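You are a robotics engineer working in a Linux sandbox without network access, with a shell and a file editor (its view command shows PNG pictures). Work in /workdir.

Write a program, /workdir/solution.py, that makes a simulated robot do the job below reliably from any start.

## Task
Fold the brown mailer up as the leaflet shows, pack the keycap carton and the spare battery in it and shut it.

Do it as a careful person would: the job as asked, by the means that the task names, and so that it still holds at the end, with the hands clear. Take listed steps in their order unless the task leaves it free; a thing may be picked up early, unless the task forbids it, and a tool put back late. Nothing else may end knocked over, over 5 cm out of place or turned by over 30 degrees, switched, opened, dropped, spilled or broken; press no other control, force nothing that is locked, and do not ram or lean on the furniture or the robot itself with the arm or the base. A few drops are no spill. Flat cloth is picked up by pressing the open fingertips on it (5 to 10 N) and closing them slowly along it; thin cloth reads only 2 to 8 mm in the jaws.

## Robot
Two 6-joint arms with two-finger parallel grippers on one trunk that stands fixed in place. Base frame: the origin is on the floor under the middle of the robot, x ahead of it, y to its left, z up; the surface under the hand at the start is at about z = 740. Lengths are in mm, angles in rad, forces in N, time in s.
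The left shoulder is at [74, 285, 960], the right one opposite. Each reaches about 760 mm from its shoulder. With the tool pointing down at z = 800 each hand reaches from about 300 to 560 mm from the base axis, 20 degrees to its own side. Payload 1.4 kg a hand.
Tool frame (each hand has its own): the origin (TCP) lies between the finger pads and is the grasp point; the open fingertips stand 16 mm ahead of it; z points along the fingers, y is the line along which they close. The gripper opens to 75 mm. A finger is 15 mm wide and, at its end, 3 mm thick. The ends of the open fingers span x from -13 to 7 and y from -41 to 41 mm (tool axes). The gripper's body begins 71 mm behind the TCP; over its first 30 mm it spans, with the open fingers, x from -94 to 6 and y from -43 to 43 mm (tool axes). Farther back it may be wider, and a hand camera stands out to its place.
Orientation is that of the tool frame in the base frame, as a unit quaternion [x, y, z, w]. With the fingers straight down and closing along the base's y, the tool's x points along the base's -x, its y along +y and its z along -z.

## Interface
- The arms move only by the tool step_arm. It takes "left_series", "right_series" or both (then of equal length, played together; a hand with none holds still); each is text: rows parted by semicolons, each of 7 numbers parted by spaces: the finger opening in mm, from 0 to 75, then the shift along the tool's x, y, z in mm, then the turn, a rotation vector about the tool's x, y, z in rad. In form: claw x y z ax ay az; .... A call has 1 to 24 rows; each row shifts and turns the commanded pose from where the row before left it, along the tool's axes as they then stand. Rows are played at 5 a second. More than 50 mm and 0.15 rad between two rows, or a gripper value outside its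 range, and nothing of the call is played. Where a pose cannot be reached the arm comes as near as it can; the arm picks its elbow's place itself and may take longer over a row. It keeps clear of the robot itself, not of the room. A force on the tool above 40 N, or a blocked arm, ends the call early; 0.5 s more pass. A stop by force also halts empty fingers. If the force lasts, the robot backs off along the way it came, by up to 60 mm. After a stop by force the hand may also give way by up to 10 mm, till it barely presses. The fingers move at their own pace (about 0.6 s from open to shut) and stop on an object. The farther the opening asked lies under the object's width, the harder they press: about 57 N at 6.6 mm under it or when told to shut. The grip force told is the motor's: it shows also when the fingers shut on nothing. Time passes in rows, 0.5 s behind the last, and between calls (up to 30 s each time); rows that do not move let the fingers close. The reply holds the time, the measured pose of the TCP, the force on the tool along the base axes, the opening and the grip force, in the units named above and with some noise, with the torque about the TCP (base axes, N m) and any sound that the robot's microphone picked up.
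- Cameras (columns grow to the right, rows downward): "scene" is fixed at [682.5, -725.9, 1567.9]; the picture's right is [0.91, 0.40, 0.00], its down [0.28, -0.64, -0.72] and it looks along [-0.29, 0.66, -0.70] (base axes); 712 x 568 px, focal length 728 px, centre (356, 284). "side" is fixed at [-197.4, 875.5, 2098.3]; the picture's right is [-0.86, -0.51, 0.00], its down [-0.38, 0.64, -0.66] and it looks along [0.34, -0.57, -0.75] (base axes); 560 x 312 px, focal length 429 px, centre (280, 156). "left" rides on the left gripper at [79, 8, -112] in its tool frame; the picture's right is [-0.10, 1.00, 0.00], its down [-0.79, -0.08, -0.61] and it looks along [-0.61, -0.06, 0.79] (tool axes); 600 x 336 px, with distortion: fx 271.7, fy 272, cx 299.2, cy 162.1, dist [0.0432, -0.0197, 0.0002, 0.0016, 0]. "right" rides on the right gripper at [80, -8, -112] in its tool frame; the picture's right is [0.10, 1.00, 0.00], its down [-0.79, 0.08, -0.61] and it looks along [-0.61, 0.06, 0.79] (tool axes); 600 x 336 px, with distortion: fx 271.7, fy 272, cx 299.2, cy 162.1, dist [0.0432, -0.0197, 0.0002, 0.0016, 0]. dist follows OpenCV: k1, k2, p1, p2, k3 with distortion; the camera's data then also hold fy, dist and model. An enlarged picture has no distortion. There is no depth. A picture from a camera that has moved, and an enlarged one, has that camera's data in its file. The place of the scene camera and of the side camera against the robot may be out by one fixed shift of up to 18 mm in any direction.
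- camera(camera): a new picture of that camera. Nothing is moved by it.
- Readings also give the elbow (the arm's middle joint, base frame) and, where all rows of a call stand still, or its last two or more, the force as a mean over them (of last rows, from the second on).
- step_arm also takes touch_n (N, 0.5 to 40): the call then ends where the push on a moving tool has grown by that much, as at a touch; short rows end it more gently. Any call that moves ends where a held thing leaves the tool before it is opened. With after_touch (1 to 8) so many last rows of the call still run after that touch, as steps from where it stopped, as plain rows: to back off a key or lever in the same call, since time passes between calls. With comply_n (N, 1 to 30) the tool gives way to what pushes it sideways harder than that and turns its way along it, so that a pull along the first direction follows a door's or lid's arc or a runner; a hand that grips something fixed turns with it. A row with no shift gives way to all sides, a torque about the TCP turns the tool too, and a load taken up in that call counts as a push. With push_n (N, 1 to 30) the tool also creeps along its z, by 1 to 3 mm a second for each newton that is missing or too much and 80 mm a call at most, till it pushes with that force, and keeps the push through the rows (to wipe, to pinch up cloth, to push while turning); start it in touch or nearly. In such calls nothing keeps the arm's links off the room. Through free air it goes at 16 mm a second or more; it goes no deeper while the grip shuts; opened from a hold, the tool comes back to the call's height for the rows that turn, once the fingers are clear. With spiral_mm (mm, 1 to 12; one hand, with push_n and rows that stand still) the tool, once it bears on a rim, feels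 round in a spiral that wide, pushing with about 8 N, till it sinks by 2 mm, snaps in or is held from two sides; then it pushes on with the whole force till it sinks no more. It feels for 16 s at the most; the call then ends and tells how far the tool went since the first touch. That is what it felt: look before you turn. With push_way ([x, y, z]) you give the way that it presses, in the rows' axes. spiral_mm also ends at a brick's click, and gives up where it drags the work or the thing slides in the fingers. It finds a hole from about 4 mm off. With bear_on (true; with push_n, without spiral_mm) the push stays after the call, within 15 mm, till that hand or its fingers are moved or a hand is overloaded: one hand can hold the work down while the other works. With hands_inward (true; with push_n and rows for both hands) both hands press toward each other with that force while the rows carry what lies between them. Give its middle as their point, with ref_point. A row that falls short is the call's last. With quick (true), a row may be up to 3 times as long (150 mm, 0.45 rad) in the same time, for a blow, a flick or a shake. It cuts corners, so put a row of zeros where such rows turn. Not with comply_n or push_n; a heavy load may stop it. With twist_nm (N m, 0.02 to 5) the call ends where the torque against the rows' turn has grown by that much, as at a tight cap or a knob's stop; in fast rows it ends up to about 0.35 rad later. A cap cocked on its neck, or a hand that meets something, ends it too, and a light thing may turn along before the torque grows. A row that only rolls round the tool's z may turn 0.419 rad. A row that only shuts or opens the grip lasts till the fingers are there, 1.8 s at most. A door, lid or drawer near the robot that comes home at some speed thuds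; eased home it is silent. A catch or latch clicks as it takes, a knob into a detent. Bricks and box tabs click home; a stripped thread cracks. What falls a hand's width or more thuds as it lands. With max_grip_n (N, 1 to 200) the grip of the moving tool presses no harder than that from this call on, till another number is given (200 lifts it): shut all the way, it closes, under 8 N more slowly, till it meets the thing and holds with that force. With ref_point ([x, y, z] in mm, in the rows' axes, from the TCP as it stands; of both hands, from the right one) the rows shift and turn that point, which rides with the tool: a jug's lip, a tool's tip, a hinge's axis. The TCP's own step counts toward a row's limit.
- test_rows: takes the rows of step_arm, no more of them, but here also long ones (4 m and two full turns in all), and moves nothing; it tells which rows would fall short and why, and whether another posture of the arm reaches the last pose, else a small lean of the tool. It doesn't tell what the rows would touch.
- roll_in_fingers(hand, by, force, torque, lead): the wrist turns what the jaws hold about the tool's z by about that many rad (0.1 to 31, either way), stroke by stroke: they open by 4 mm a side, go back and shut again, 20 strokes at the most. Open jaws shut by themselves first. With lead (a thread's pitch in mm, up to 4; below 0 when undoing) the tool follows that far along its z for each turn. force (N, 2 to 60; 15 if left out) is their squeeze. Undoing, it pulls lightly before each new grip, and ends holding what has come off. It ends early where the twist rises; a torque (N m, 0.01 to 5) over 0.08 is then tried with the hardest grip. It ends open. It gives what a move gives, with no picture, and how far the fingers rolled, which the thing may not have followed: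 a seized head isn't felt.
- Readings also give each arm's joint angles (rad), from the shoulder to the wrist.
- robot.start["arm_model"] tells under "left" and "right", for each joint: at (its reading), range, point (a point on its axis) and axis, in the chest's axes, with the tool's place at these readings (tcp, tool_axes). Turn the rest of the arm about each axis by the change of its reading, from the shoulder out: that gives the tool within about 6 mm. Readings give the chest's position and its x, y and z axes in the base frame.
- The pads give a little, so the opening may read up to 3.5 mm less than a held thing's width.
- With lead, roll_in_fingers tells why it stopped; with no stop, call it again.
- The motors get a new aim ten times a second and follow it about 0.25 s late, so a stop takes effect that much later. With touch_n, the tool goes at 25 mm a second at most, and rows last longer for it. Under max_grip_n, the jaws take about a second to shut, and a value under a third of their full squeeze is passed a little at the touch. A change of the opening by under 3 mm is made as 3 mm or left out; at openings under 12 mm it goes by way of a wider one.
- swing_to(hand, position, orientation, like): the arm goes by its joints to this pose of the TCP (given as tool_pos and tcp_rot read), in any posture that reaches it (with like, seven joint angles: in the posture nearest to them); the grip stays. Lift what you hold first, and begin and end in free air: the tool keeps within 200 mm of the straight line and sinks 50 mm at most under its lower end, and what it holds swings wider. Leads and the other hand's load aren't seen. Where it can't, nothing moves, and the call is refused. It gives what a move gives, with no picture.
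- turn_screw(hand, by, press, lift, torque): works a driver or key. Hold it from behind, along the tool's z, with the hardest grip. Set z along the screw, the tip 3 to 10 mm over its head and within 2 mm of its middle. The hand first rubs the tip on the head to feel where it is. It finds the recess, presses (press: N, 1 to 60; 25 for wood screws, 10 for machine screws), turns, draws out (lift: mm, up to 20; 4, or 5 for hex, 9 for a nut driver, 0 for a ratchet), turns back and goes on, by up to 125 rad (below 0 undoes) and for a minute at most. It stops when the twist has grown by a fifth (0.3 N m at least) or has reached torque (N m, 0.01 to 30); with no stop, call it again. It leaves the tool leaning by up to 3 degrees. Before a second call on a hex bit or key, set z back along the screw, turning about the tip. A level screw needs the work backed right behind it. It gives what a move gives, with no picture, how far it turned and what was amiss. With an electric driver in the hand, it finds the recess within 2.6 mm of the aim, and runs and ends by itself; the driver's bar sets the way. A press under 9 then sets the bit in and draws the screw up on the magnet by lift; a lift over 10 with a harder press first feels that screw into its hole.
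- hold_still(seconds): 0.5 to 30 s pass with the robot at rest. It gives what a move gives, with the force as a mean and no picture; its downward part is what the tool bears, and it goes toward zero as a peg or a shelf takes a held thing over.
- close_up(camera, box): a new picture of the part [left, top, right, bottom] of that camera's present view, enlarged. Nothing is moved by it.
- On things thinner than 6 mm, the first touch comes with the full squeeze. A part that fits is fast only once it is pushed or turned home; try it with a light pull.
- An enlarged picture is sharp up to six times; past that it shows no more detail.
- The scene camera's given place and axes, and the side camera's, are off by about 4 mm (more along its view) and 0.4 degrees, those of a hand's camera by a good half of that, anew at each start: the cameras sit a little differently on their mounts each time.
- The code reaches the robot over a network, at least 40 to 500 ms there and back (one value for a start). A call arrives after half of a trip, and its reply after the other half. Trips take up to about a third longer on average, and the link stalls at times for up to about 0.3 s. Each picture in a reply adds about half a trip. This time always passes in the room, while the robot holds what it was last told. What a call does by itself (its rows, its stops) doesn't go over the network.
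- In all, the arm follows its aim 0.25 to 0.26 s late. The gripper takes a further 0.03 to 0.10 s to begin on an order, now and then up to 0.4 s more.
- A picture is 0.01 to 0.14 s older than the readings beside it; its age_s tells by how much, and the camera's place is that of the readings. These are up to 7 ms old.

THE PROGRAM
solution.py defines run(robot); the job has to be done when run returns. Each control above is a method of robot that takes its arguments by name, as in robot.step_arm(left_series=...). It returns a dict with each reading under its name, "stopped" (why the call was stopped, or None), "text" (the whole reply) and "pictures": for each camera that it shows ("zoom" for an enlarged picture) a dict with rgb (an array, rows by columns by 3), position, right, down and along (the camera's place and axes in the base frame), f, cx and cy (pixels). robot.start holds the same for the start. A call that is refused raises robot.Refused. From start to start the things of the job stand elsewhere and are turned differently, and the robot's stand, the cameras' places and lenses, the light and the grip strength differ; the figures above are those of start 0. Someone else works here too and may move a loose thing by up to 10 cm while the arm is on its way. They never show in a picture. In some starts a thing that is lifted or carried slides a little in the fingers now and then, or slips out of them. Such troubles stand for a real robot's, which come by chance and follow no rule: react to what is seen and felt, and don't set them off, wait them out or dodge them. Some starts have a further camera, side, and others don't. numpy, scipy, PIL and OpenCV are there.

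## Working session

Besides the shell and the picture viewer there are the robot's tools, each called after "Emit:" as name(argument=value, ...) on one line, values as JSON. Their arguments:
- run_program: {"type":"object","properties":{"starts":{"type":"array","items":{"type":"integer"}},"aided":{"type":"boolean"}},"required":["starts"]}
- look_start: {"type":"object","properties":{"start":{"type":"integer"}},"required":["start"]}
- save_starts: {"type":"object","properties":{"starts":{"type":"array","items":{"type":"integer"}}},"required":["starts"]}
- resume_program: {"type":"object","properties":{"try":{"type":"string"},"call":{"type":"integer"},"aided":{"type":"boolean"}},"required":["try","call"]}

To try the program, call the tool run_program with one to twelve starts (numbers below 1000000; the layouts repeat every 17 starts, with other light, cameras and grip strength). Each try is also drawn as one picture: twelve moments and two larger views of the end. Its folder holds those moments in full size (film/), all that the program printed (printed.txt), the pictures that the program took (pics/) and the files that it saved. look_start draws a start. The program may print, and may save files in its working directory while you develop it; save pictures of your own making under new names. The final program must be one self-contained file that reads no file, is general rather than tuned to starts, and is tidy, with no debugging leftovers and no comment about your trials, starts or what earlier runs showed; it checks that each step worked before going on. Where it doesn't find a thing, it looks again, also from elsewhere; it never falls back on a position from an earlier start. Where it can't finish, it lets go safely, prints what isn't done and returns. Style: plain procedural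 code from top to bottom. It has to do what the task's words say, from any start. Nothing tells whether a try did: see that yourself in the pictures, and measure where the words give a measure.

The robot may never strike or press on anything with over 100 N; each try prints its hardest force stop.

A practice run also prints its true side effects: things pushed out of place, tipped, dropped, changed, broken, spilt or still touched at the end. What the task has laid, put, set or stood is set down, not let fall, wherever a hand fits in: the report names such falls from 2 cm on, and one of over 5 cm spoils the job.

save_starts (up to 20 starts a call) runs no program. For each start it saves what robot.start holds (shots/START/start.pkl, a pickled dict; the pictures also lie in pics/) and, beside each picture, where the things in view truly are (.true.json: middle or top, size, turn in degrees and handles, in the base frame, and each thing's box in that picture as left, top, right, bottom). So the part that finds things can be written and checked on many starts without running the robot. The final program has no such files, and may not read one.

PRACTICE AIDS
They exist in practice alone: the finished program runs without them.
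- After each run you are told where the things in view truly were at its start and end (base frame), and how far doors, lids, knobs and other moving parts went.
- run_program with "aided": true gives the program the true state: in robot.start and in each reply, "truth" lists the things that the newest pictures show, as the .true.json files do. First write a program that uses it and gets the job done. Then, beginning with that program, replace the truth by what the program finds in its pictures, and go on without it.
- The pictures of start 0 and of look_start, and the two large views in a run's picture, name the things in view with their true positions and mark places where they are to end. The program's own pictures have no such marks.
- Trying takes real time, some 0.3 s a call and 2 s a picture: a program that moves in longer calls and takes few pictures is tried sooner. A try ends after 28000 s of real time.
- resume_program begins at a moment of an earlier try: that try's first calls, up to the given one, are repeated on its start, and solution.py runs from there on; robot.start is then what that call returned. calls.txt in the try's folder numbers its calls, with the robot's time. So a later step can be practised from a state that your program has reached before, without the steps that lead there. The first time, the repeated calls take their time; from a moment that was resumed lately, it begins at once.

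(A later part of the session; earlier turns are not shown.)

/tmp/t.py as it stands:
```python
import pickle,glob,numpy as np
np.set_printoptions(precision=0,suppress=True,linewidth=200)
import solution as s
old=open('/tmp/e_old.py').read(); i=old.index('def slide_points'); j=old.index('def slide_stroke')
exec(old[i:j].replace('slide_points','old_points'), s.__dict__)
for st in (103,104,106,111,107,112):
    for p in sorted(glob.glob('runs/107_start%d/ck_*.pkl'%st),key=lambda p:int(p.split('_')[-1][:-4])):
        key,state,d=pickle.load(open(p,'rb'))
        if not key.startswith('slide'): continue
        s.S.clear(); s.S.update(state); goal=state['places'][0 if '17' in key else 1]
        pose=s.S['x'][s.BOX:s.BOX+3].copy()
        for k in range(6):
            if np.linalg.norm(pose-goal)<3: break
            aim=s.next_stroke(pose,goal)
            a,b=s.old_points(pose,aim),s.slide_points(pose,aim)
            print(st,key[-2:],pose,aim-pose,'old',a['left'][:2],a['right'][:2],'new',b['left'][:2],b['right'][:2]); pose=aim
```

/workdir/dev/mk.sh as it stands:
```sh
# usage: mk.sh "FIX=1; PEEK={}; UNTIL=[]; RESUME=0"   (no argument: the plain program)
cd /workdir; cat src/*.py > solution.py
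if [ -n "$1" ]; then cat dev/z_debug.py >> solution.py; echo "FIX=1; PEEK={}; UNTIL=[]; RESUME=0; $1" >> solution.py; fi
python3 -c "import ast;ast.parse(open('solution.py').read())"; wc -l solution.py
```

```bash
cd /workdir && echo $PYTHONPATH; sed -i '1i import sys; sys.path.insert(0,"/workdir")' /tmp/t.py; python3 -W ignore /tmp/t.py
```

```text
103 17 [ 412. -158. -156.] [-44. 148.   0.] old [ 75. -95.] [ 45. 255.] new [ 75. -95.] [ 45. 255.]
103 17 [ 368.  -10. -156.] [-23. -18.  31.] old [-105.  -85.] [105. 180.] new [-105.  -80.] [100. 180.]
103 17 [ 345.  -28. -126.] [-10. -27.  31.] old [-195.  -30.] [190.  30.] new [-195.  -15.] [95. 75.]
103 17 [335. -55. -95.] [ 3. -5.  0.] old [-195.  -30.] [195.  30.] new [-195.  -30.] [195.  30.]
103  6 [345. -62. -91.] [33. 62.  1.] old [-195.  -30.] [195. -30.] new [-165.  -30.] [195. -30.]
104 17 [ 415.  -12. -160.] [-69. -14.  33.] old [-55. -95.] [105. 180.] new [-30. -85.] [100. 175.]
104 17 [ 346.  -26. -128.] [-11. -29.  33.] old [-195.  -30.] [180.  30.] new [-155.  -30.] [75. 95.]
104 17 [335. -55. -95.] [ 3. -5.  0.] old [-195.  -30.] [195.  30.] new [-195.  -30.] [195.  30.]
104  6 [343. -60. -91.] [35. 60.  1.] old [-195.  -30.] [195. -30.] new [-165.  -30.] [195. -30.]
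106 17 [ 442.   52. -148.] [-81. -65.   0.] old [-100.  -90.] [105. 180.] new [-100.  -90.] [100. 180.]
106 17 [ 361.  -13. -148.] [-18. -18.  27.] old [-115.  -80.] [105. 180.] new [-115.  -75.] [100. 170.]
106 17 [ 343.  -31. -122.] [ -8. -24.  27.] old [-195.  -30.] [195.  30.] new [-195.    0.] [150.  -5.]
106 17 [335. -55. -95.] [ 3. -5.  0.] old [-195.  -30.] [195.  30.] new [-195.  -30.] [195.  30.]
106  6 [341. -59. -93.] [37. 59.  3.] old [-195.  -30.] [195. -30.] new [-170.  -30.] [195. -25.]
111 17 [359. -55. -68.] [-14.   0. -27.] old [-195.   30.] [195. -30.] new [-195.  -10.] [195.  20.]
111 17 [345. -55. -95.] [-7. -5.  0.] old [-195.  -30.] [195.  30.] new [-195.  -25.] [195.  30.]
111  6 [342. -64. -90.] [36. 64.  0.] old [-195.  -30.] [195. -30.] new [-165.  -30.] [195. -30.]
107 17 [482.   6. 118.] [-34. -40.   0.] old [195. -30.] [-105.  180.] new [195. -30.] [-95. 160.]
107 17 [448. -34. 118.] [-25.  24.  37.] old [135. -35.] [-105.  180.] new [135. -35.] [-60. 200.]
107 17 [423. -10. 155.] [-34.   4.  37.] old [ 40. -95.] [-25. 255.] new [ 40. -95.] [ 10. 255.]
107 17 [389.  -6. 192.] [-30. -17.  37.] old [-65. -95.] [ 80. 190.] new [-50. -80.] [ 80. 190.]
107 17 [359. -23. 228.] [-14. -32.  37.] old [-155.  -30.] [115.  80.] new [-155.  -30.] [80. 95.]
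107 17 [345. -55. 265.] [-7. -5.  0.] old [-195.  -30.] [195.  30.] new [-195.  -25.] [195.  30.]
107  6 [345. -58. 269.] [33. 58.  1.] old [-195.  -30.] [195. -30.] new [-170.  -30.] [195.  10.]
107  6 [378.   0. 270.] [0. 0. 0.] old [-195.  -30.] [195. -30.] new [-195.  -30.] [195. -30.]
107  6 [378.   0. 270.] [0. 0. 0.] old [-195.  -30.] [195. -30.] new [-195.  -30.] [195. -30.]
107  6 [378.   0. 270.] [0. 0. 0.] old [-195.  -30.] [195. -30.] new [-195.  -30.] [195. -30.]
107  6 [378.   0. 270.] [0. 0. 0.] old [-195.  -30.] [195. -30.] new [-195.  -30.] [195. -30.]
107  6 [378.   0. 270.] [0. 0. 0.] old [-195.  -30.] [195. -30.] new [-195.  -30.] [195. -30.]
112 17 [514. 131.  14.] [-41. -84.   0.] old [ 45. 255.] [-115.  -80.] new [ 45. 255.] [-170.  -15.]
112 17 [473.  47.  14.] [-31.   2. -33.] old [-45. 255.] [-55. -80.] new [-45. 250.] [-65. -65.]
112 17 [442.  48. -19.] [-25.  18. -33.] old [-100.  165.] [ 15. -85.] new [-100.  165.] [ 15. -85.]
112 17 [417.  66. -52.] [-11.  29. -33.] old [-195.   30.] [ 65. -55.] new [-180.  -25.] [ 65. -55.]
112 17 [405.  95. -85.] [-67. -35.   0.] old [-195.   30.] [190.  30.] new [-195.   30.] [180.  20.]
112  6 [348.  67. -87.] [40. 13. -3.] old [-195.   30.] [110.  35.] new [-190.    5.] [95. 20.]
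```

```bash
cd /workdir && bash dev/mk.sh 'FIX=0'
```

```text
1954 solution.py
```

Emit:
run_program(starts=[114,115,116,117,118,119,120,121,122,123,124,125], aided=true)

```text
start 114: the program ran to its end; ended at 454 s after 238 calls; force stops 1, the hardest at 40 N; side effects: spares box right roll is still touched; picture: runs/112_start114/film.png
truly, at the start (base frame, mm): brown mailer middle [503.0, -194.0, 741.0], turned 7.0 degrees; keycap carton middle [546.0, -409.0, 748.0], turned -132.0 degrees; brown mailer inside top [503.0, -190.0, 743.0], turned 7.0 degrees; spare battery middle [499.0, 344.0, 749.0], turned 18.0 degrees; test card middle [130.0, 590.0, 850.0], turned 3.0 degrees; brown mailer left front ear middle [406.0, -290.0, 741.0], turned to -0.0 degrees (shut 90.0, open 0.0); pass stamp middle [0.0, 690.0, 889.0], turned 0.0 degrees; brown mailer left inner wall middle [319.0, -217.0, 741.0], turned to -0.0 degrees (shut 90.0, open 0.0); brown mailer left wall top middle [352.0, -213.0, 741.0], turned to -0.0 degrees (shut 90.0, open 0.0); brown mailer left outer wall middle [385.0, -209.0, 741.0], turned to -0.0 degrees (shut 90.0, open 0.0); brown mailer front wall middle [514.0, -277.0, 741.0], turned to 0.0 degrees (shut 90.0, open 0.0)
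truly, at the end (base frame, mm): brown mailer middle [377.0, -2.0, 748.0], turned -89.0 degrees; keycap carton middle [546.0, -409.0, 748.0], turned -132.0 degrees; brown mailer inside top [381.0, -2.0, 749.0], turned -89.0 degrees; spare battery middle [499.0, 344.0, 749.0], turned 18.0 degrees; brown mailer right inner wall middle [377.0, -86.0, 772.0], turned to 85.2 degrees (shut 90.0, open 0.0); brown mailer right outer wall middle [378.0, -93.0, 772.0], turned to 89.6 degrees (shut 90.0, open 0.0); brown mailer right back ear middle [409.0, -89.0, 772.0], turned to 89.5 degrees (shut 90.0, open 0.0); brown mailer right front ear middle [346.0, -90.0, 771.0], turned to 89.5 degrees (shut 90.0, open 0.0); brown mailer right wall top middle [377.0, -92.0, 802.0], turned to 95.2 degrees (shut 90.0, open 0.0); brown mailer back wall middle [432.0, -4.0, 778.0], turned to 87.9 degrees (shut 90.0, open 0.0); brown mailer front wall middle [322.0, -5.0, 778.0], turned to 88.0 degrees (shut 90.0, open 0.0); brown mailer left lid wing middle [451.0, 90.0, 865.0], turned to 0.1 degrees (shut 90.0, open 0.0); brown mailer right lid wing middle [453.0, -109.0, 851.0], turned to 1.0 degrees (shut 90.0, open 0.0); brown mailer left front ear middle [344.0, 85.0, 784.0], turned to 77.6 degrees (shut 90.0, open 0.0); brown mailer lid middle [452.0, -10.0, 857.0], turned to -19.6 degrees (shut 90.0, open 0.0); brown mailer left back ear middle [407.0, 80.0, 784.0], turned to 90.2 degrees (shut 90.0, open 0.0)
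truly, parts that move: brown mailer left front ear turns from 90 (shut) to 0 (open) degrees: -0 at the start, -27.9 to 165.9 on the way, 77.6 at the end; brown mailer left inner wall turns from 90 (shut) to 0 (open) degrees: -0 at the start, -0 to 0.6 on the way, 0.1 at the end; brown mailer left wall top turns from 90 (shut) to 0 (open) degrees: -0 at the start, -0.5 to -0 on the way, -0.1 at the end; brown mailer left outer wall turns from 90 (shut) to 0 (open) degrees: -0 at the start, -0.7 to 0.1 on the way, -0.5 at the end; brown mailer front wall turns from 90 (shut) to 0 (open) degrees: 0 at the start, -1.5 to 147 on the way, 88 at the end; brown mailer left back ear turns from 90 (shut) to 0 (open) degrees: 0 at the start, -28.9 to 156.5 on the way, 90.2 at the end; brown mailer back wall turns from 90 (shut) to 0 (open) degrees: -0 at the start, -0.1 to 147.3 on the way, 87.9 at the end; brown mailer left lid wing turns from 90 (shut) to 0 (open) degrees: 0 at the start, 0 to 0.1 on the way, 0.1 at the end

start 115: the program ran to its end; ended at 766 s after 400 calls; force stops 2, the hardest at 40 N; side effects: none; picture: runs/112_start115/film.png
truly, at the start (base frame, mm): brown mailer middle [412.0, -75.0, 741.0], turned -77.0 degrees; keycap carton middle [502.0, -425.0, 748.0], turned 17.0 degrees; brown mailer inside top [416.0, -74.0, 743.0], turned -77.0 degrees; spare battery middle [402.0, 226.0, 749.0], turned 170.0 degrees; brown mailer left front ear middle [307.0, 12.0, 741.0], turned to -0.0 degrees (shut 90.0, open 0.0); brown mailer left wall top middle [378.0, 74.0, 741.0], turned to 0.0 degrees (shut 90.0, open 0.0); brown mailer left inner wall middle [370.0, 106.0, 741.0], turned to 0.0 degrees (shut 90.0, open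 0.0); brown mailer left outer wall middle [385.0, 41.0, 741.0], turned to -0.0 degrees (shut 90.0, open 0.0); brown mailer front wall middle [330.0, -94.0, 741.0], turned to 0.0 degrees (shut 90.0, open 0.0); brown mailer left back ear middle [469.0, 50.0, 741.0], turned to 0.0 degrees (shut 90.0, open 0.0); brown mailer back wall middle [495.0, -56.0, 741.0], turned to -0.0 degrees (shut 90.0, open 0.0); brown mailer right front ear middle [356.0, -200.0, 741.0], turned to -0.0 degrees (shut 90.0, open 0.0); brown mailer left lid wing middle [553.0, 60.0, 741.0], turned to 0.0 degrees (shut 90.0, open 0.0); brown mailer right outer wall middle [439.0, -191.0, 741.0], turned to -0.0 degrees (shut 90.0, open 0.0); brown mailer lid middle [575.0, -37.0, 741.0], turned to -0.0 degrees (shut 90.0, open 0.0); brown mailer right back ear middle [518.0, -162.0, 741.0], turned to 0.0 degrees (shut 90.0, open 0.0)
truly, at the end (base frame, mm): brown mailer middle [380.0, 2.0, 741.0], turned -95.0 degrees; keycap carton middle [383.0, -19.0, 751.0], turned 85.0 degrees; brown mailer inside top [384.0, 2.0, 743.0], turned -95.0 degrees; spare battery middle [386.0, 54.0, 752.0], turned 177.0 degrees; brown mailer left wall top middle [387.0, 87.0, 803.0], turned to 83.8 degrees (shut 90.0, open 0.0); brown mailer right wall top middle [373.0, -83.0, 803.0], turned to 90.1 degrees (shut 90.0, open 0.0); brown mailer left lid wing middle [387.0, 78.0, 778.0], turned to 91.1 degrees (shut 90.0, open 0.0); brown mailer right lid wing middle [375.0, -75.0, 778.0], turned to 89.6 degrees (shut 90.0, open 0.0); brown mailer right outer wall middle [373.0, -86.0, 772.0], turned to 89.5 degrees (shut 90.0, open 0.0); brown mailer left outer wall middle [387.0, 90.0, 772.0], turned to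 89.6 degrees (shut 90.0, open 0.0); brown mailer left front ear middle [357.0, 89.0, 771.0], turned to 89.5 degrees (shut 90.0, open 0.0); brown mailer left inner wall middle [387.0, 83.0, 773.0], turned to 95.4 degrees (shut 90.0, open 0.0); brown mailer right front ear middle [343.0, -80.0, 771.0], turned to 89.5 degrees (shut 90.0, open 0.0); brown mailer right inner wall middle [373.0, -79.0, 773.0], turned to 89.2 degrees (shut 90.0, open 0.0); brown mailer right back ear middle [403.0, -85.0, 770.0], turned to 89.5 degrees (shut 90.0, open 0.0); brown mailer left back ear middle [417.0, 85.0, 770.0], turned to 89.5 degrees (shut 90.0, open 0.0)
truly, parts that move: brown mailer left front ear turns from 90 (shut) to 0 (open) degrees: -0 at the start, -27.9 to 163.4 on the way, 89.5 at the end; brown mailer left wall top turns from 90 (shut) to 0 (open) degrees: 0 at the start, -0.3 to 98.7 on the way, 83.8 at the end; brown mailer left inner wall turns from 90 (shut) to 0 (open) degrees: 0 at the start, 0 to 112.2 on the way, 95.4 at the end; brown mailer left outer wall turns from 90 (shut) to 0 (open) degrees: -0 at the start, -0 to 90.4 on the way, 89.6 at the end; brown mailer front wall turns from 90 (shut) to 0 (open) degrees: 0 at the start, 0 to 146.9 on the way, 89.4 at the end; brown mailer left back ear turns from 90 (shut) to 0 (open) degrees: 0 at the start, -27.5 to 154.4 on the way, 89.5 at the end; brown mailer back wall turns from 90 (shut) to 0 (open) degrees: -0 at the start, -0 to 146.3 on the way, 91 at the end; brown mailer right front ear turns from 90 (shut) to 0 (open) degrees: -0 at the start, -27.9 to 162.8 on the way, 89.5 at the end

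start 116: the program ran to its end; ended at 739 s after 365 calls; force stops 0; side effects: none; picture: runs/112_start116/film.png
truly, at the start (base frame, mm): brown mailer middle [399.0, -141.0, 741.0], turned -43.0 degrees; keycap carton middle [491.0, -503.0, 748.0], turned -152.0 degrees; brown mailer inside top [402.0, -138.0, 743.0], turned -43.0 degrees; spare battery middle [358.0, 290.0, 749.0], turned 21.0 degrees; brown mailer left inner wall middle [262.0, -15.0, 741.0], turned to 0.0 degrees (shut 90.0, open 0.0); brown mailer left wall top middle [287.0, -37.0, 741.0], turned to 0.0 degrees (shut 90.0, open 0.0); brown mailer left outer wall middle [312.0, -60.0, 741.0], turned to -0.0 degrees (shut 90.0, open 0.0); brown mailer left back ear middle [375.0, -6.0, 741.0], turned to 0.0 degrees (shut 90.0, open 0.0); brown mailer front wall middle [342.0, -203.0, 741.0], turned to 0.0 degrees (shut 90.0, open 0.0); brown mailer right front ear middle [423.0, -275.0, 741.0], turned to -0.0 degrees (shut 90.0, open 0.0); brown mailer left front ear middle [263.0, -128.0, 741.0], turned to -0.0 degrees (shut 90.0, open 0.0); brown mailer left lid wing middle [440.0, 50.0, 741.0], turned to 0.0 degrees (shut 90.0, open 0.0); brown mailer right outer wall middle [487.0, -221.0, 741.0], turned to -0.0 degrees (shut 90.0, open 0.0); brown mailer back wall middle [457.0, -78.0, 741.0], turned to -0.0 degrees (shut 90.0, open 0.0); brown mailer right wall top middle [512.0, -244.0, 741.0], turned to 0.0 degrees (shut 90.0, open 0.0); brown mailer right inner wall middle [537.0, -266.0, 741.0], turned to 0.0 degrees (shut 90.0, open 0.0)
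truly, at the end (base frame, mm): brown mailer middle [379.0, 9.0, 741.0], turned -90.0 degrees; keycap carton middle [384.0, -13.0, 751.0], turned -91.0 degrees; brown mailer inside top [383.0, 9.0, 743.0], turned -90.0 degrees; spare battery middle [379.0, 61.0, 752.0], turned 4.0 degrees; brown mailer left wall top middle [379.0, 94.0, 803.0], turned to 90.4 degrees (shut 90.0, open 0.0); brown mailer right wall top middle [380.0, -76.0, 803.0], turned to 90.3 degrees (shut 90.0, open 0.0); brown mailer left lid wing middle [380.0, 86.0, 778.0], turned to 90.3 degrees (shut 90.0, open 0.0); brown mailer right lid wing middle [381.0, -68.0, 778.0], turned to 90.4 degrees (shut 90.0, open 0.0); brown mailer right outer wall middle [380.0, -79.0, 772.0], turned to 89.5 degrees (shut 90.0, open 0.0); brown mailer left outer wall middle [379.0, 98.0, 772.0], turned to 89.5 degrees (shut 90.0, open 0.0); brown mailer left front ear middle [348.0, 94.0, 771.0], turned to 89.5 degrees (shut 90.0, open 0.0); brown mailer left inner wall middle [379.0, 91.0, 772.0], turned to 89.0 degrees (shut 90.0, open 0.0); brown mailer right inner wall middle [380.0, -72.0, 772.0], turned to 89.0 degrees (shut 90.0, open 0.0); brown mailer right front ear middle [349.0, -76.0, 771.0], turned to 89.5 degrees (shut 90.0, open 0.0); brown mailer right back ear middle [410.0, -76.0, 770.0], turned to 89.5 degrees (shut 90.0, open 0.0); brown mailer left back ear middle [408.0, 95.0, 770.0], turned to 89.5 degrees (shut 90.0, open 0.0)
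truly, parts that move: brown mailer left inner wall turns from 90 (shut) to 0 (open) degrees: 0 at the start, 0 to 106.7 on the way, 89 at the end; brown mailer left wall top turns from 90 (shut) to 0 (open) degrees: 0 at the start, -0.3 to 98.8 on the way, 90.4 at the end; brown mailer left outer wall turns from 90 (shut) to 0 (open) degrees: -0 at the start, -0.1 to 90.5 on the way, 89.5 at the end; brown mailer left back ear turns from 90 (shut) to 0 (open) degrees: 0 at the start, -26.9 to 162.3 on the way, 89.5 at the end; brown mailer front wall turns from 90 (shut) to 0 (open) degrees: 0 at the start, 0 to 146.3 on the way, 89.4 at the end; brown mailer right front ear turns from 90 (shut) to 0 (open) degrees: -0 at the start, -27.7 to 165.4 on the way, 89.5 at the end; brown mailer left front ear turns from 90 (shut) to 0 (open) degrees: -0 at the start, -27.7 to 161.4 on the way, 89.5 at the end; brown mailer left lid wing turns from 90 (shut) to 0 (open) degrees: 0 at the start, 0 to 157.1 on the way, 90.3 at the end

start 117: the program ran to its end; ended at 327 s after 159 calls; force stops 0; side effects: none; picture: runs/112_start117/film.png
truly, at the start (base frame, mm): brown mailer middle [270.0, -117.0, 741.0], turned -57.0 degrees; keycap carton middle [330.0, -410.0, 748.0], turned 11.0 degrees; brown mailer inside top [273.0, -115.0, 743.0], turned -57.0 degrees; spare battery middle [424.0, 203.0, 749.0], turned -20.0 degrees; brown mailer left back ear middle [281.0, 19.0, 741.0], turned to 0.0 degrees (shut 90.0, open 0.0); brown mailer left outer wall middle [206.0, -17.0, 741.0], turned to -0.0 degrees (shut 90.0, open 0.0); brown mailer left wall top middle [188.0, 12.0, 741.0], turned to 0.0 degrees (shut 90.0, open 0.0); brown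 mailer left lid wing middle [358.0, 57.0, 741.0], turned to 0.0 degrees (shut 90.0, open 0.0); brown mailer left inner wall middle [170.0, 40.0, 741.0], turned to 0.0 degrees (shut 90.0, open 0.0); brown mailer back wall middle [341.0, -71.0, 741.0], turned to -0.0 degrees (shut 90.0, open 0.0); brown mailer right front ear middle [259.0, -253.0, 741.0], turned to -0.0 degrees (shut 90.0, open 0.0); brown mailer lid middle [411.0, -27.0, 741.0], turned to -0.0 degrees (shut 90.0, open 0.0); brown mailer right wall top middle [352.0, -246.0, 741.0], turned to 0.0 degrees (shut 90.0, open 0.0); brown mailer right outer wall middle [334.0, -217.0, 741.0], turned to -0.0 degrees (shut 90.0, open 0.0); brown mailer right inner wall middle [370.0, -274.0, 741.0], turned to 0.0 degrees (shut 90.0, open 0.0); brown mailer left front ear middle [141.0, -70.0, 741.0], turned to -0.0 degrees (shut 90.0, open 0.0)
truly, at the end (base frame, mm): brown mailer middle [339.0, -60.0, 742.0], turned -92.0 degrees; keycap carton middle [330.0, -410.0, 748.0], turned 11.0 degrees; brown mailer inside top [343.0, -60.0, 743.0], turned -92.0 degrees; spare battery middle [371.0, 333.0, 749.0], turned 0.0 degrees; brown mailer left front ear middle [278.0, 52.0, 768.0], turned to -1.4 degrees (shut 90.0, open 0.0); brown mailer right front ear middle [269.0, -165.0, 768.0], turned to -1.4 degrees (shut 90.0, open 0.0); brown mailer right outer wall middle [334.0, -178.0, 742.0], turned to 0.0 degrees (shut 90.0, open 0.0); brown mailer right wall top middle [333.0, -212.0, 742.0], turned to -0.1 degrees (shut 90.0, open 0.0); brown mailer left outer wall middle [344.0, 59.0, 742.0], turned to 0.0 degrees (shut 90.0, open 0.0); brown mailer left wall top middle [345.0, 93.0, 742.0], turned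 to -0.1 degrees (shut 90.0, open 0.0); brown mailer right inner wall middle [331.0, -245.0, 742.0], turned to 0.0 degrees (shut 90.0, open 0.0); brown mailer left inner wall middle [347.0, 126.0, 742.0], turned to 0.1 degrees (shut 90.0, open 0.0); brown mailer front wall middle [274.0, -57.0, 770.0], turned to 68.0 degrees (shut 90.0, open 0.0); brown mailer right back ear middle [417.0, -172.0, 742.0], turned to 0.0 degrees (shut 90.0, open 0.0); brown mailer left back ear middle [426.0, 46.0, 742.0], turned to 0.1 degrees (shut 90.0, open 0.0); brown mailer back wall middle [423.0, -63.0, 742.0], turned to 0.0 degrees (shut 90.0, open 0.0)
truly, parts that move: brown mailer left back ear turns from 90 (shut) to 0 (open) degrees: 0 at the start, 0 to 0.1 on the way, 0.1 at the end; brown mailer left outer wall turns from 90 (shut) to 0 (open) degrees: -0 at the start, -0.1 to 0.3 on the way, 0 at the end; brown mailer left wall top turns from 90 (shut) to 0 (open) degrees: 0 at the start, -0.2 to 0 on the way, -0.1 at the end; brown mailer left lid wing turns from 90 (shut) to 0 (open) degrees: 0 at the start, 0 to 0.1 on the way, 0.1 at the end; brown mailer left inner wall turns from 90 (shut) to 0 (open) degrees: 0 at the start, 0 to 0.2 on the way, 0.1 at the end; brown mailer back wall turns from 90 (shut) to 0 (open) degrees: -0 at the start, -0 to 0.1 on the way, 0 at the end; brown mailer right front ear turns from 90 (shut) to 0 (open) degrees: -0 at the start, -1.4 to -0 on the way, -1.4 at the end; brown mailer lid turns from 90 (shut) to 0 (open) degrees: -0 at the start, -0.1 to 0.1 on the way, -0 at the end

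start 118: the program crashed; ended at 143 s after 83 calls; force stops 0; side effects: none; picture: runs/112_start118/film.png
truly, at the start (base frame, mm): brown mailer middle [351.0, -102.0, 741.0], turned -50.0 degrees; keycap carton middle [431.0, -441.0, 748.0], turned -159.0 degrees; brown mailer inside top [354.0, -99.0, 743.0], turned -50.0 degrees; spare battery middle [260.0, 241.0, 749.0], turned -159.0 degrees; brown mailer left inner wall middle [231.0, 41.0, 741.0], turned to 0.0 degrees (shut 90.0, open 0.0); brown mailer left wall top middle [253.0, 15.0, 741.0], turned to 0.0 degrees (shut 90.0, open 0.0); brown mailer left outer wall middle [274.0, -11.0, 741.0], turned to -0.0 degrees (shut 90.0, open 0.0); brown mailer left back ear middle [345.0, 35.0, 741.0], turned to 0.0 degrees (shut 90.0, open 0.0); brown mailer left front ear middle [218.0, -72.0, 741.0], turned to -0.0 degrees (shut 90.0, open 0.0); brown mailer left lid wing middle [416.0, 82.0, 741.0], turned to 0.0 degrees (shut 90.0, open 0.0); brown mailer back wall middle [416.0, -47.0, 741.0], turned to -0.0 degrees (shut 90.0, open 0.0); brown mailer front wall middle [287.0, -156.0, 741.0], turned to 0.0 degrees (shut 90.0, open 0.0); brown mailer lid middle [479.0, 6.0, 741.0], turned to -0.0 degrees (shut 90.0, open 0.0); brown mailer tuck flap middle [540.0, 57.0, 741.0], turned to -0.0 degrees (shut 90.0, open 0.0); brown mailer right back ear middle [485.0, -131.0, 741.0], turned to 0.0 degrees (shut 90.0, open 0.0); brown mailer right outer wall middle [428.0, -193.0, 741.0], turned to -0.0 degrees (shut 90.0, open 0.0)
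truly, at the end (base frame, mm): brown mailer middle [351.0, -102.0, 741.0], turned -50.0 degrees; keycap carton middle [431.0, -441.0, 748.0], turned -159.0 degrees; brown mailer inside top [354.0, -99.0, 743.0], turned -50.0 degrees; spare battery middle [260.0, 241.0, 749.0], turned -159.0 degrees; brown mailer front wall middle [287.0, -156.0, 741.0], turned to 0.0 degrees (shut 90.0, open 0.0); brown mailer back wall middle [416.0, -47.0, 741.0], turned to -0.0 degrees (shut 90.0, open 0.0); brown mailer left back ear middle [345.0, 35.0, 741.0], turned to 0.0 degrees (shut 90.0, open 0.0); brown mailer left lid wing middle [416.0, 82.0, 741.0], turned to 0.0 degrees (shut 90.0, open 0.0); brown mailer right outer wall middle [428.0, -193.0, 741.0], turned to -0.0 degrees (shut 90.0, open 0.0); brown mailer right front ear middle [357.0, -238.0, 741.0], turned to -0.0 degrees (shut 90.0, open 0.0); brown mailer left outer wall middle [274.0, -11.0, 741.0], turned to -0.0 degrees (shut 90.0, open 0.0); brown mailer left front ear middle [218.0, -72.0, 741.0], turned to -0.0 degrees (shut 90.0, open 0.0); brown mailer left inner wall middle [231.0, 41.0, 741.0], turned to 0.0 degrees (shut 90.0, open 0.0); brown mailer right back ear middle [485.0, -131.0, 741.0], turned to 0.0 degrees (shut 90.0, open 0.0); brown mailer left wall top middle [253.0, 15.0, 741.0], turned to 0.0 degrees (shut 90.0, open 0.0); brown mailer right wall top middle [449.0, -219.0, 741.0], turned to 0.0 degrees (shut 90.0, open 0.0)
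truly, parts that move: brown mailer left inner wall turns from 90 (shut) to 0 (open) degrees: 0 at the start, 0 to 0 on the way, 0 at the end; brown mailer left wall top turns from 90 (shut) to 0 (open) degrees: 0 at the start, 0 to 0 on the way, 0 at the end; brown mailer left outer wall turns from 90 (shut) to 0 (open) degrees: -0 at the start, -0 to -0 on the way, -0 at the end; brown mailer left back ear turns from 90 (shut) to 0 (open) degrees: 0 at the start, 0 to 0 on the way, 0 at the end; brown mailer left front ear turns from 90 (shut) to 0 (open) degrees: -0 at the start, -0 to -0 on the way, -0 at the end; brown mailer left lid wing turns from 90 (shut) to 0 (open) degrees: 0 at the start, 0 to 0 on the way, 0 at the end; brown mailer back wall turns from 90 (shut) to 0 (open) degrees: -0 at the start, -0 to -0 on the way, -0 at the end; brown mailer front wall turns from 90 (shut) to 0 (open) degrees: 0 at the start, 0 to 0 on the way, 0 at the end
Traceback (most recent call last):
  File "solution.py", line 1953, in run
    peek("end", ("left", "right", "scene")); print("done t%.0f calls %d real %.0f" % (S["read"]["t"], D["calls"], time.time() - t0))
    ~~~~^^^^^^^^^^^^^^^^^^^^^^^^^^^^^^^^^^^
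  File "solution.py", line 1893, in peek
    e = pose + D["off"] - np.r_[S["frame"][0][:2], np.degrees(np.arctan2(S["frame"][1][1, 0], S["frame"][1][0, 0]))]; s = "box %s %+.0f%s" % ((work_axes()[:2, :2].T @ e[:2]).round().astype(int), wrap(e[2]), " TILT %.0f" % tl if tl > .6 else "")
        ~~~~~^~~~~~~~~~
TypeError: unsupported operand type(s) for +: 'float' and 'NoneType'

start 119: the program ran to its end; ended at 826 s after 374 calls; force stops 0; side effects: none; picture: runs/112_start119/film.png
truly, at the start (base frame, mm): brown mailer middle [357.0, -96.0, 741.0], turned -88.0 degrees; keycap carton middle [335.0, -398.0, 748.0], turned -5.0 degrees; brown mailer inside top [361.0, -96.0, 743.0], turned -88.0 degrees; spare battery middle [322.0, 237.0, 749.0], turned -27.0 degrees; brown mailer right wall top middle [361.0, -249.0, 741.0], turned to 0.0 degrees (shut 90.0, open 0.0); brown mailer left front ear middle [271.0, 10.0, 741.0], turned to -0.0 degrees (shut 90.0, open 0.0); brown mailer right inner wall middle [362.0, -282.0, 741.0], turned to 0.0 degrees (shut 90.0, open 0.0); brown mailer right outer wall middle [360.0, -215.0, 741.0], turned to -0.0 degrees (shut 90.0, open 0.0); brown mailer left wall top middle [353.0, 56.0, 741.0], turned to 0.0 degrees (shut 90.0, open 0.0); brown mailer left outer wall middle [354.0, 23.0, 741.0], turned to -0.0 degrees (shut 90.0, open 0.0); brown mailer right back ear middle [443.0, -203.0, 741.0], turned to 0.0 degrees (shut 90.0, open 0.0); brown mailer left inner wall middle [352.0, 90.0, 741.0], turned to 0.0 degrees (shut 90.0, open 0.0); brown mailer right front ear middle [277.0, -207.0, 741.0], turned to -0.0 degrees (shut 90.0, open 0.0); brown mailer front wall middle [273.0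, -99.0, 741.0], turned to 0.0 degrees (shut 90.0, open 0.0); brown mailer right lid wing middle [527.0, -191.0, 741.0], turned to 0.0 degrees (shut 90.0, open 0.0); brown mailer left back ear middle [437.0, 15.0, 741.0], turned to 0.0 degrees (shut 90.0, open 0.0)
truly, at the end (base frame, mm): brown mailer middle [357.0, 3.0, 741.0], turned -88.0 degrees; keycap carton middle [364.0, -19.0, 751.0], turned 91.0 degrees; brown mailer inside top [361.0, 3.0, 743.0], turned -88.0 degrees; spare battery middle [360.0, 53.0, 752.0], turned 4.0 degrees; brown mailer right wall top middle [360.0, -82.0, 803.0], turned to 87.9 degrees (shut 90.0, open 0.0); brown mailer left wall top middle [355.0, 88.0, 802.0], turned to 90.5 degrees (shut 90.0, open 0.0); brown mailer left lid wing middle [356.0, 80.0, 778.0], turned to 89.6 degrees (shut 90.0, open 0.0); brown mailer right lid wing middle [361.0, -74.0, 778.0], turned to 90.1 degrees (shut 90.0, open 0.0); brown mailer right outer wall middle [360.0, -85.0, 772.0], turned to 89.5 degrees (shut 90.0, open 0.0); brown mailer left outer wall middle [355.0, 92.0, 772.0], turned to 89.5 degrees (shut 90.0, open 0.0); brown mailer left front ear middle [324.0, 87.0, 771.0], turned to 89.5 degrees (shut 90.0, open 0.0); brown mailer right inner wall middle [360.0, -78.0, 773.0], turned to 91.4 degrees (shut 90.0, open 0.0); brown mailer left inner wall middle [355.0, 85.0, 772.0], turned to 88.8 degrees (shut 90.0, open 0.0); brown mailer right front ear middle [329.0, -83.0, 771.0], turned to 89.5 degrees (shut 90.0, open 0.0); brown mailer right back ear middle [389.0, -81.0, 770.0], turned to 89.5 degrees (shut 90.0, open 0.0); brown mailer left back ear middle [384.0, 89.0, 770.0], turned to 89.5 degrees (shut 90.0, open 0.0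)
truly, parts that move: brown mailer right wall top turns from 90 (shut) to 0 (open) degrees: 0 at the start, -0.2 to 95.6 on the way, 87.9 at the end; brown mailer left front ear turns from 90 (shut) to 0 (open) degrees: -0 at the start, -27.9 to 162.2 on the way, 89.5 at the end; brown mailer right inner wall turns from 90 (shut) to 0 (open) degrees: 0 at the start, 0 to 111.4 on the way, 91.4 at the end; brown mailer right outer wall turns from 90 (shut) to 0 (open) degrees: -0 at the start, -0 to 90.5 on the way, 89.5 at the end; brown mailer left wall top turns from 90 (shut) to 0 (open) degrees: 0 at the start, -0.3 to 99.1 on the way, 90.5 at the end; brown mailer left outer wall turns from 90 (shut) to 0 (open) degrees: -0 at the start, -0 to 90.4 on the way, 89.5 at the end; brown mailer right back ear turns from 90 (shut) to 0 (open) degrees: 0 at the start, -27.6 to 159.4 on the way, 89.5 at the end; brown mailer left inner wall turns from 90 (shut) to 0 (open) degrees: 0 at the start, 0 to 110.1 on the way, 88.8 at the end

start 120: the program ran to its end; ended at 744 s after 340 calls; force stops 0; side effects: none; picture: runs/112_start120/film.png
truly, at the start (base frame, mm): brown mailer middle [420.0, -156.0, 741.0], turned -156.0 degrees; keycap carton middle [379.0, -470.0, 748.0], turned -143.0 degrees; brown mailer inside top [422.0, -160.0, 743.0], turned -156.0 degrees; spare battery middle [287.0, 200.0, 749.0], turned -117.0 degrees; brown mailer right back ear middle [355.0, -277.0, 741.0], turned to 0.0 degrees (shut 90.0, open 0.0); brown mailer right lid wing middle [398.0, -350.0, 741.0], turned to 0.0 degrees (shut 90.0, open 0.0); brown mailer right wall top middle [280.0, -219.0, 741.0], turned to 0.0 degrees (shut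 90.0, open 0.0); brown mailer right inner wall middle [250.0, -233.0, 741.0], turned to 0.0 degrees (shut 90.0, open 0.0); brown mailer right outer wall middle [311.0, -205.0, 741.0], turned to -0.0 degrees (shut 90.0, open 0.0); brown mailer front wall middle [385.0, -80.0, 741.0], turned to 0.0 degrees (shut 90.0, open 0.0); brown mailer right front ear middle [287.0, -125.0, 741.0], turned to -0.0 degrees (shut 90.0, open 0.0); brown mailer back wall middle [455.0, -234.0, 741.0], turned to -0.0 degrees (shut 90.0, open 0.0); brown mailer lid middle [488.0, -309.0, 741.0], turned to -0.0 degrees (shut 90.0, open 0.0); brown mailer left front ear middle [485.0, -36.0, 741.0], turned to -0.0 degrees (shut 90.0, open 0.0); brown mailer tuck flap middle [521.0, -381.0, 741.0], turned to -0.0 degrees (shut 90.0, open 0.0); brown mailer left lid wing middle [579.0, -269.0, 741.0], turned to 0.0 degrees (shut 90.0, open 0.0)
truly, at the end (base frame, mm): brown mailer middle [391.0, -7.0, 741.0], turned -84.0 degrees; keycap carton middle [379.0, -470.0, 748.0], turned -143.0 degrees; brown mailer inside top [395.0, -7.0, 743.0], turned -84.0 degrees; spare battery middle [376.0, 331.0, 749.0], turned -179.0 degrees; brown mailer right wall top middle [400.0, -92.0, 803.0], turned to 89.7 degrees (shut 90.0, open 0.0); brown mailer left lid wing middle [459.0, 101.0, 850.0], turned to 0.1 degrees (shut 90.0, open 0.0); brown mailer right lid wing middle [486.0, -96.0, 847.0], turned to -14.5 degrees (shut 90.0, open 0.0); brown mailer left front ear middle [350.0, 79.0, 771.0], turned to 77.8 degrees (shut 90.0, open 0.0); brown mailer right outer wall middle [401.0, -95.0, 772.0], turned to 89.5 degrees (shut 90.0, open 0.0); brown mailer right inner wall middle [400.0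, -88.0, 773.0], turned to 89.6 degrees (shut 90.0, open 0.0); brown mailer right front ear middle [370.0, -95.0, 771.0], turned to 89.5 degrees (shut 90.0, open 0.0); brown mailer left back ear middle [414.0, 91.0, 771.0], turned to 64.0 degrees (shut 90.0, open 0.0); brown mailer right back ear middle [431.0, -88.0, 772.0], turned to 89.5 degrees (shut 90.0, open 0.0); brown mailer left outer wall middle [377.0, 111.0, 742.0], turned to 0.1 degrees (shut 90.0, open 0.0); brown mailer lid middle [470.0, 2.0, 849.0], turned to -24.4 degrees (shut 90.0, open 0.0); brown mailer left wall top middle [374.0, 145.0, 742.0], turned to 13.8 degrees (shut 90.0, open 0.0)
truly, parts that move: brown mailer right back ear turns from 90 (shut) to 0 (open) degrees: 0 at the start, -25.2 to 155.5 on the way, 89.5 at the end; brown mailer right lid wing turns from 90 (shut) to 0 (open) degrees: 0 at the start, -14.7 to 8.8 on the way, -14.5 at the end; brown mailer right wall top turns from 90 (shut) to 0 (open) degrees: 0 at the start, -0.2 to 92.5 on the way, 89.7 at the end; brown mailer right inner wall turns from 90 (shut) to 0 (open) degrees: 0 at the start, 0 to 110.8 on the way, 89.6 at the end; brown mailer right outer wall turns from 90 (shut) to 0 (open) degrees: -0 at the start, -0.1 to 90.5 on the way, 89.5 at the end; brown mailer front wall turns from 90 (shut) to 0 (open) degrees: 0 at the start, -0.3 to 146.2 on the way, 90.1 at the end; brown mailer right front ear turns from 90 (shut) to 0 (open) degrees: -0 at the start, -27.2 to 163.6 on the way, 89.5 at the end; brown mailer back wall turns from 90 (shut) to 0 (open) degrees: -0 at the start, -0.1 to 145.5 on the way, 87.8 at the end

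start 121: the program ran to its end; ended at 682 s after 393 calls; force stops 0; side effects: none; picture: runs/112_start121/film.png
truly, at the start (base frame, mm): brown mailer middle [425.0, -9.0, 741.0], turned -160.0 degrees; keycap carton middle [435.0, -382.0, 748.0], turned 26.0 degrees; brown mailer inside top [427.0, -13.0, 743.0], turned -160.0 degrees; spare battery middle [436.0, 187.0, 749.0], turned 63.0 degrees; brown mailer right back ear middle [351.0, -124.0, 741.0], turned to 0.0 degrees (shut 90.0, open 0.0); brown mailer right wall top middle [282.0, -61.0, 741.0], turned to -0.0 degrees (shut 90.0, open 0.0); brown mailer right inner wall middle [250.0, -73.0, 741.0], turned to -0.0 degrees (shut 90.0, open 0.0); brown mailer right outer wall middle [313.0, -50.0, 741.0], turned to -0.0 degrees (shut 90.0, open 0.0); brown mailer right lid wing middle [389.0, -201.0, 741.0], turned to 0.0 degrees (shut 90.0, open 0.0); brown mailer back wall middle [454.0, -89.0, 741.0], turned to -0.0 degrees (shut 90.0, open 0.0); brown mailer right front ear middle [295.0, 32.0, 741.0], turned to -0.0 degrees (shut 90.0, open 0.0); brown mailer lid middle [482.0, -167.0, 741.0], turned to -0.0 degrees (shut 90.0, open 0.0); brown mailer tuck flap middle [509.0, -241.0, 741.0], turned to -0.0 degrees (shut 90.0, open 0.0); brown mailer front wall middle [397.0, 70.0, 741.0], turned to 0.0 degrees (shut 90.0, open 0.0); brown mailer left back ear middle [556.0, -50.0, 741.0], turned to 0.0 degrees (shut 90.0, open 0.0); brown mailer left lid wing middle [576.0, -133.0, 741.0], turned to 0.0 degrees (shut 90.0, open 0.0)
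truly, at the end (base frame, mm): brown mailer middle [384.0, -1.0, 741.0], turned -92.0 degrees; keycap carton middle [384.0, -21.0, 751.0], turned 87.0 degrees; brown mailer inside top [388.0, -1.0, 743.0], turned -92.0 degrees; spare battery middle [385.0, 50.0, 752.0], turned 0.0 degrees; brown mailer right wall top middle [381.0, -86.0, 803.0], turned to 90.0 degrees (shut 90.0, open 0.0); brown mailer left wall top middle [387.0, 84.0, 803.0], turned to 89.9 degrees (shut 90.0, open 0.0); brown mailer left lid wing middle [387.0, 76.0, 778.0], turned to 90.2 degrees (shut 90.0, open 0.0); brown mailer right lid wing middle [383.0, -78.0, 778.0], turned to 89.9 degrees (shut 90.0, open 0.0); brown mailer right outer wall middle [381.0, -89.0, 772.0], turned to 89.5 degrees (shut 90.0, open 0.0); brown mailer left outer wall middle [387.0, 88.0, 772.0], turned to 89.5 degrees (shut 90.0, open 0.0); brown mailer left front ear middle [356.0, 85.0, 771.0], turned to 89.5 degrees (shut 90.0, open 0.0); brown mailer left inner wall middle [386.0, 80.0, 773.0], turned to 89.4 degrees (shut 90.0, open 0.0); brown mailer right inner wall middle [381.0, -82.0, 773.0], turned to 89.4 degrees (shut 90.0, open 0.0); brown mailer right front ear middle [351.0, -85.0, 771.0], turned to 89.5 degrees (shut 90.0, open 0.0); brown mailer right back ear middle [411.0, -87.0, 770.0], turned to 89.5 degrees (shut 90.0, open 0.0); brown mailer left back ear middle [416.0, 83.0, 770.0], turned to 89.5 degrees (shut 90.0, open 0.0)
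truly, parts that move: brown mailer right back ear turns from 90 (shut) to 0 (open) degrees: 0 at the start, -26.4 to 154.4 on the way, 89.5 at the end; brown mailer right wall top turns from 90 (shut) to 0 (open) degrees: -0 at the start, -0.2 to 95.7 on the way, 90 at the end; brown mailer right inner wall turns from 90 (shut) to 0 (open) degrees: -0 at the start, -0 to 110.8 on the way, 89.4 at the end; brown mailer right outer wall turns from 90 (shut) to 0 (open) degrees: -0 at the start, -0.1 to 90.3 on the way, 89.5 at the end; brown mailer right lid wing turns from 90 (shut) to 0 (open) degrees: 0 at the start, -0.1 to 157 on the way, 89.9 at the end; brown mailer back wall turns from 90 (shut) to 0 (open) degrees: -0 at the start, -0 to 145.9 on the way, 91.1 at the end; brown mailer right front ear turns from 90 (shut) to 0 (open) degrees: -0 at the start, -25.5 to 165.5 on the way, 89.5 at the end; brown mailer lid turns from 90 (shut) to 0 (open) degrees: -0 at the start, -42.4 to 91.5 on the way, 91.5 at the end

start 122: the program ran to its end; ended at 667 s after 330 calls; force stops 1, the hardest at 40 N; side effects: none; picture: runs/112_start122/film.png
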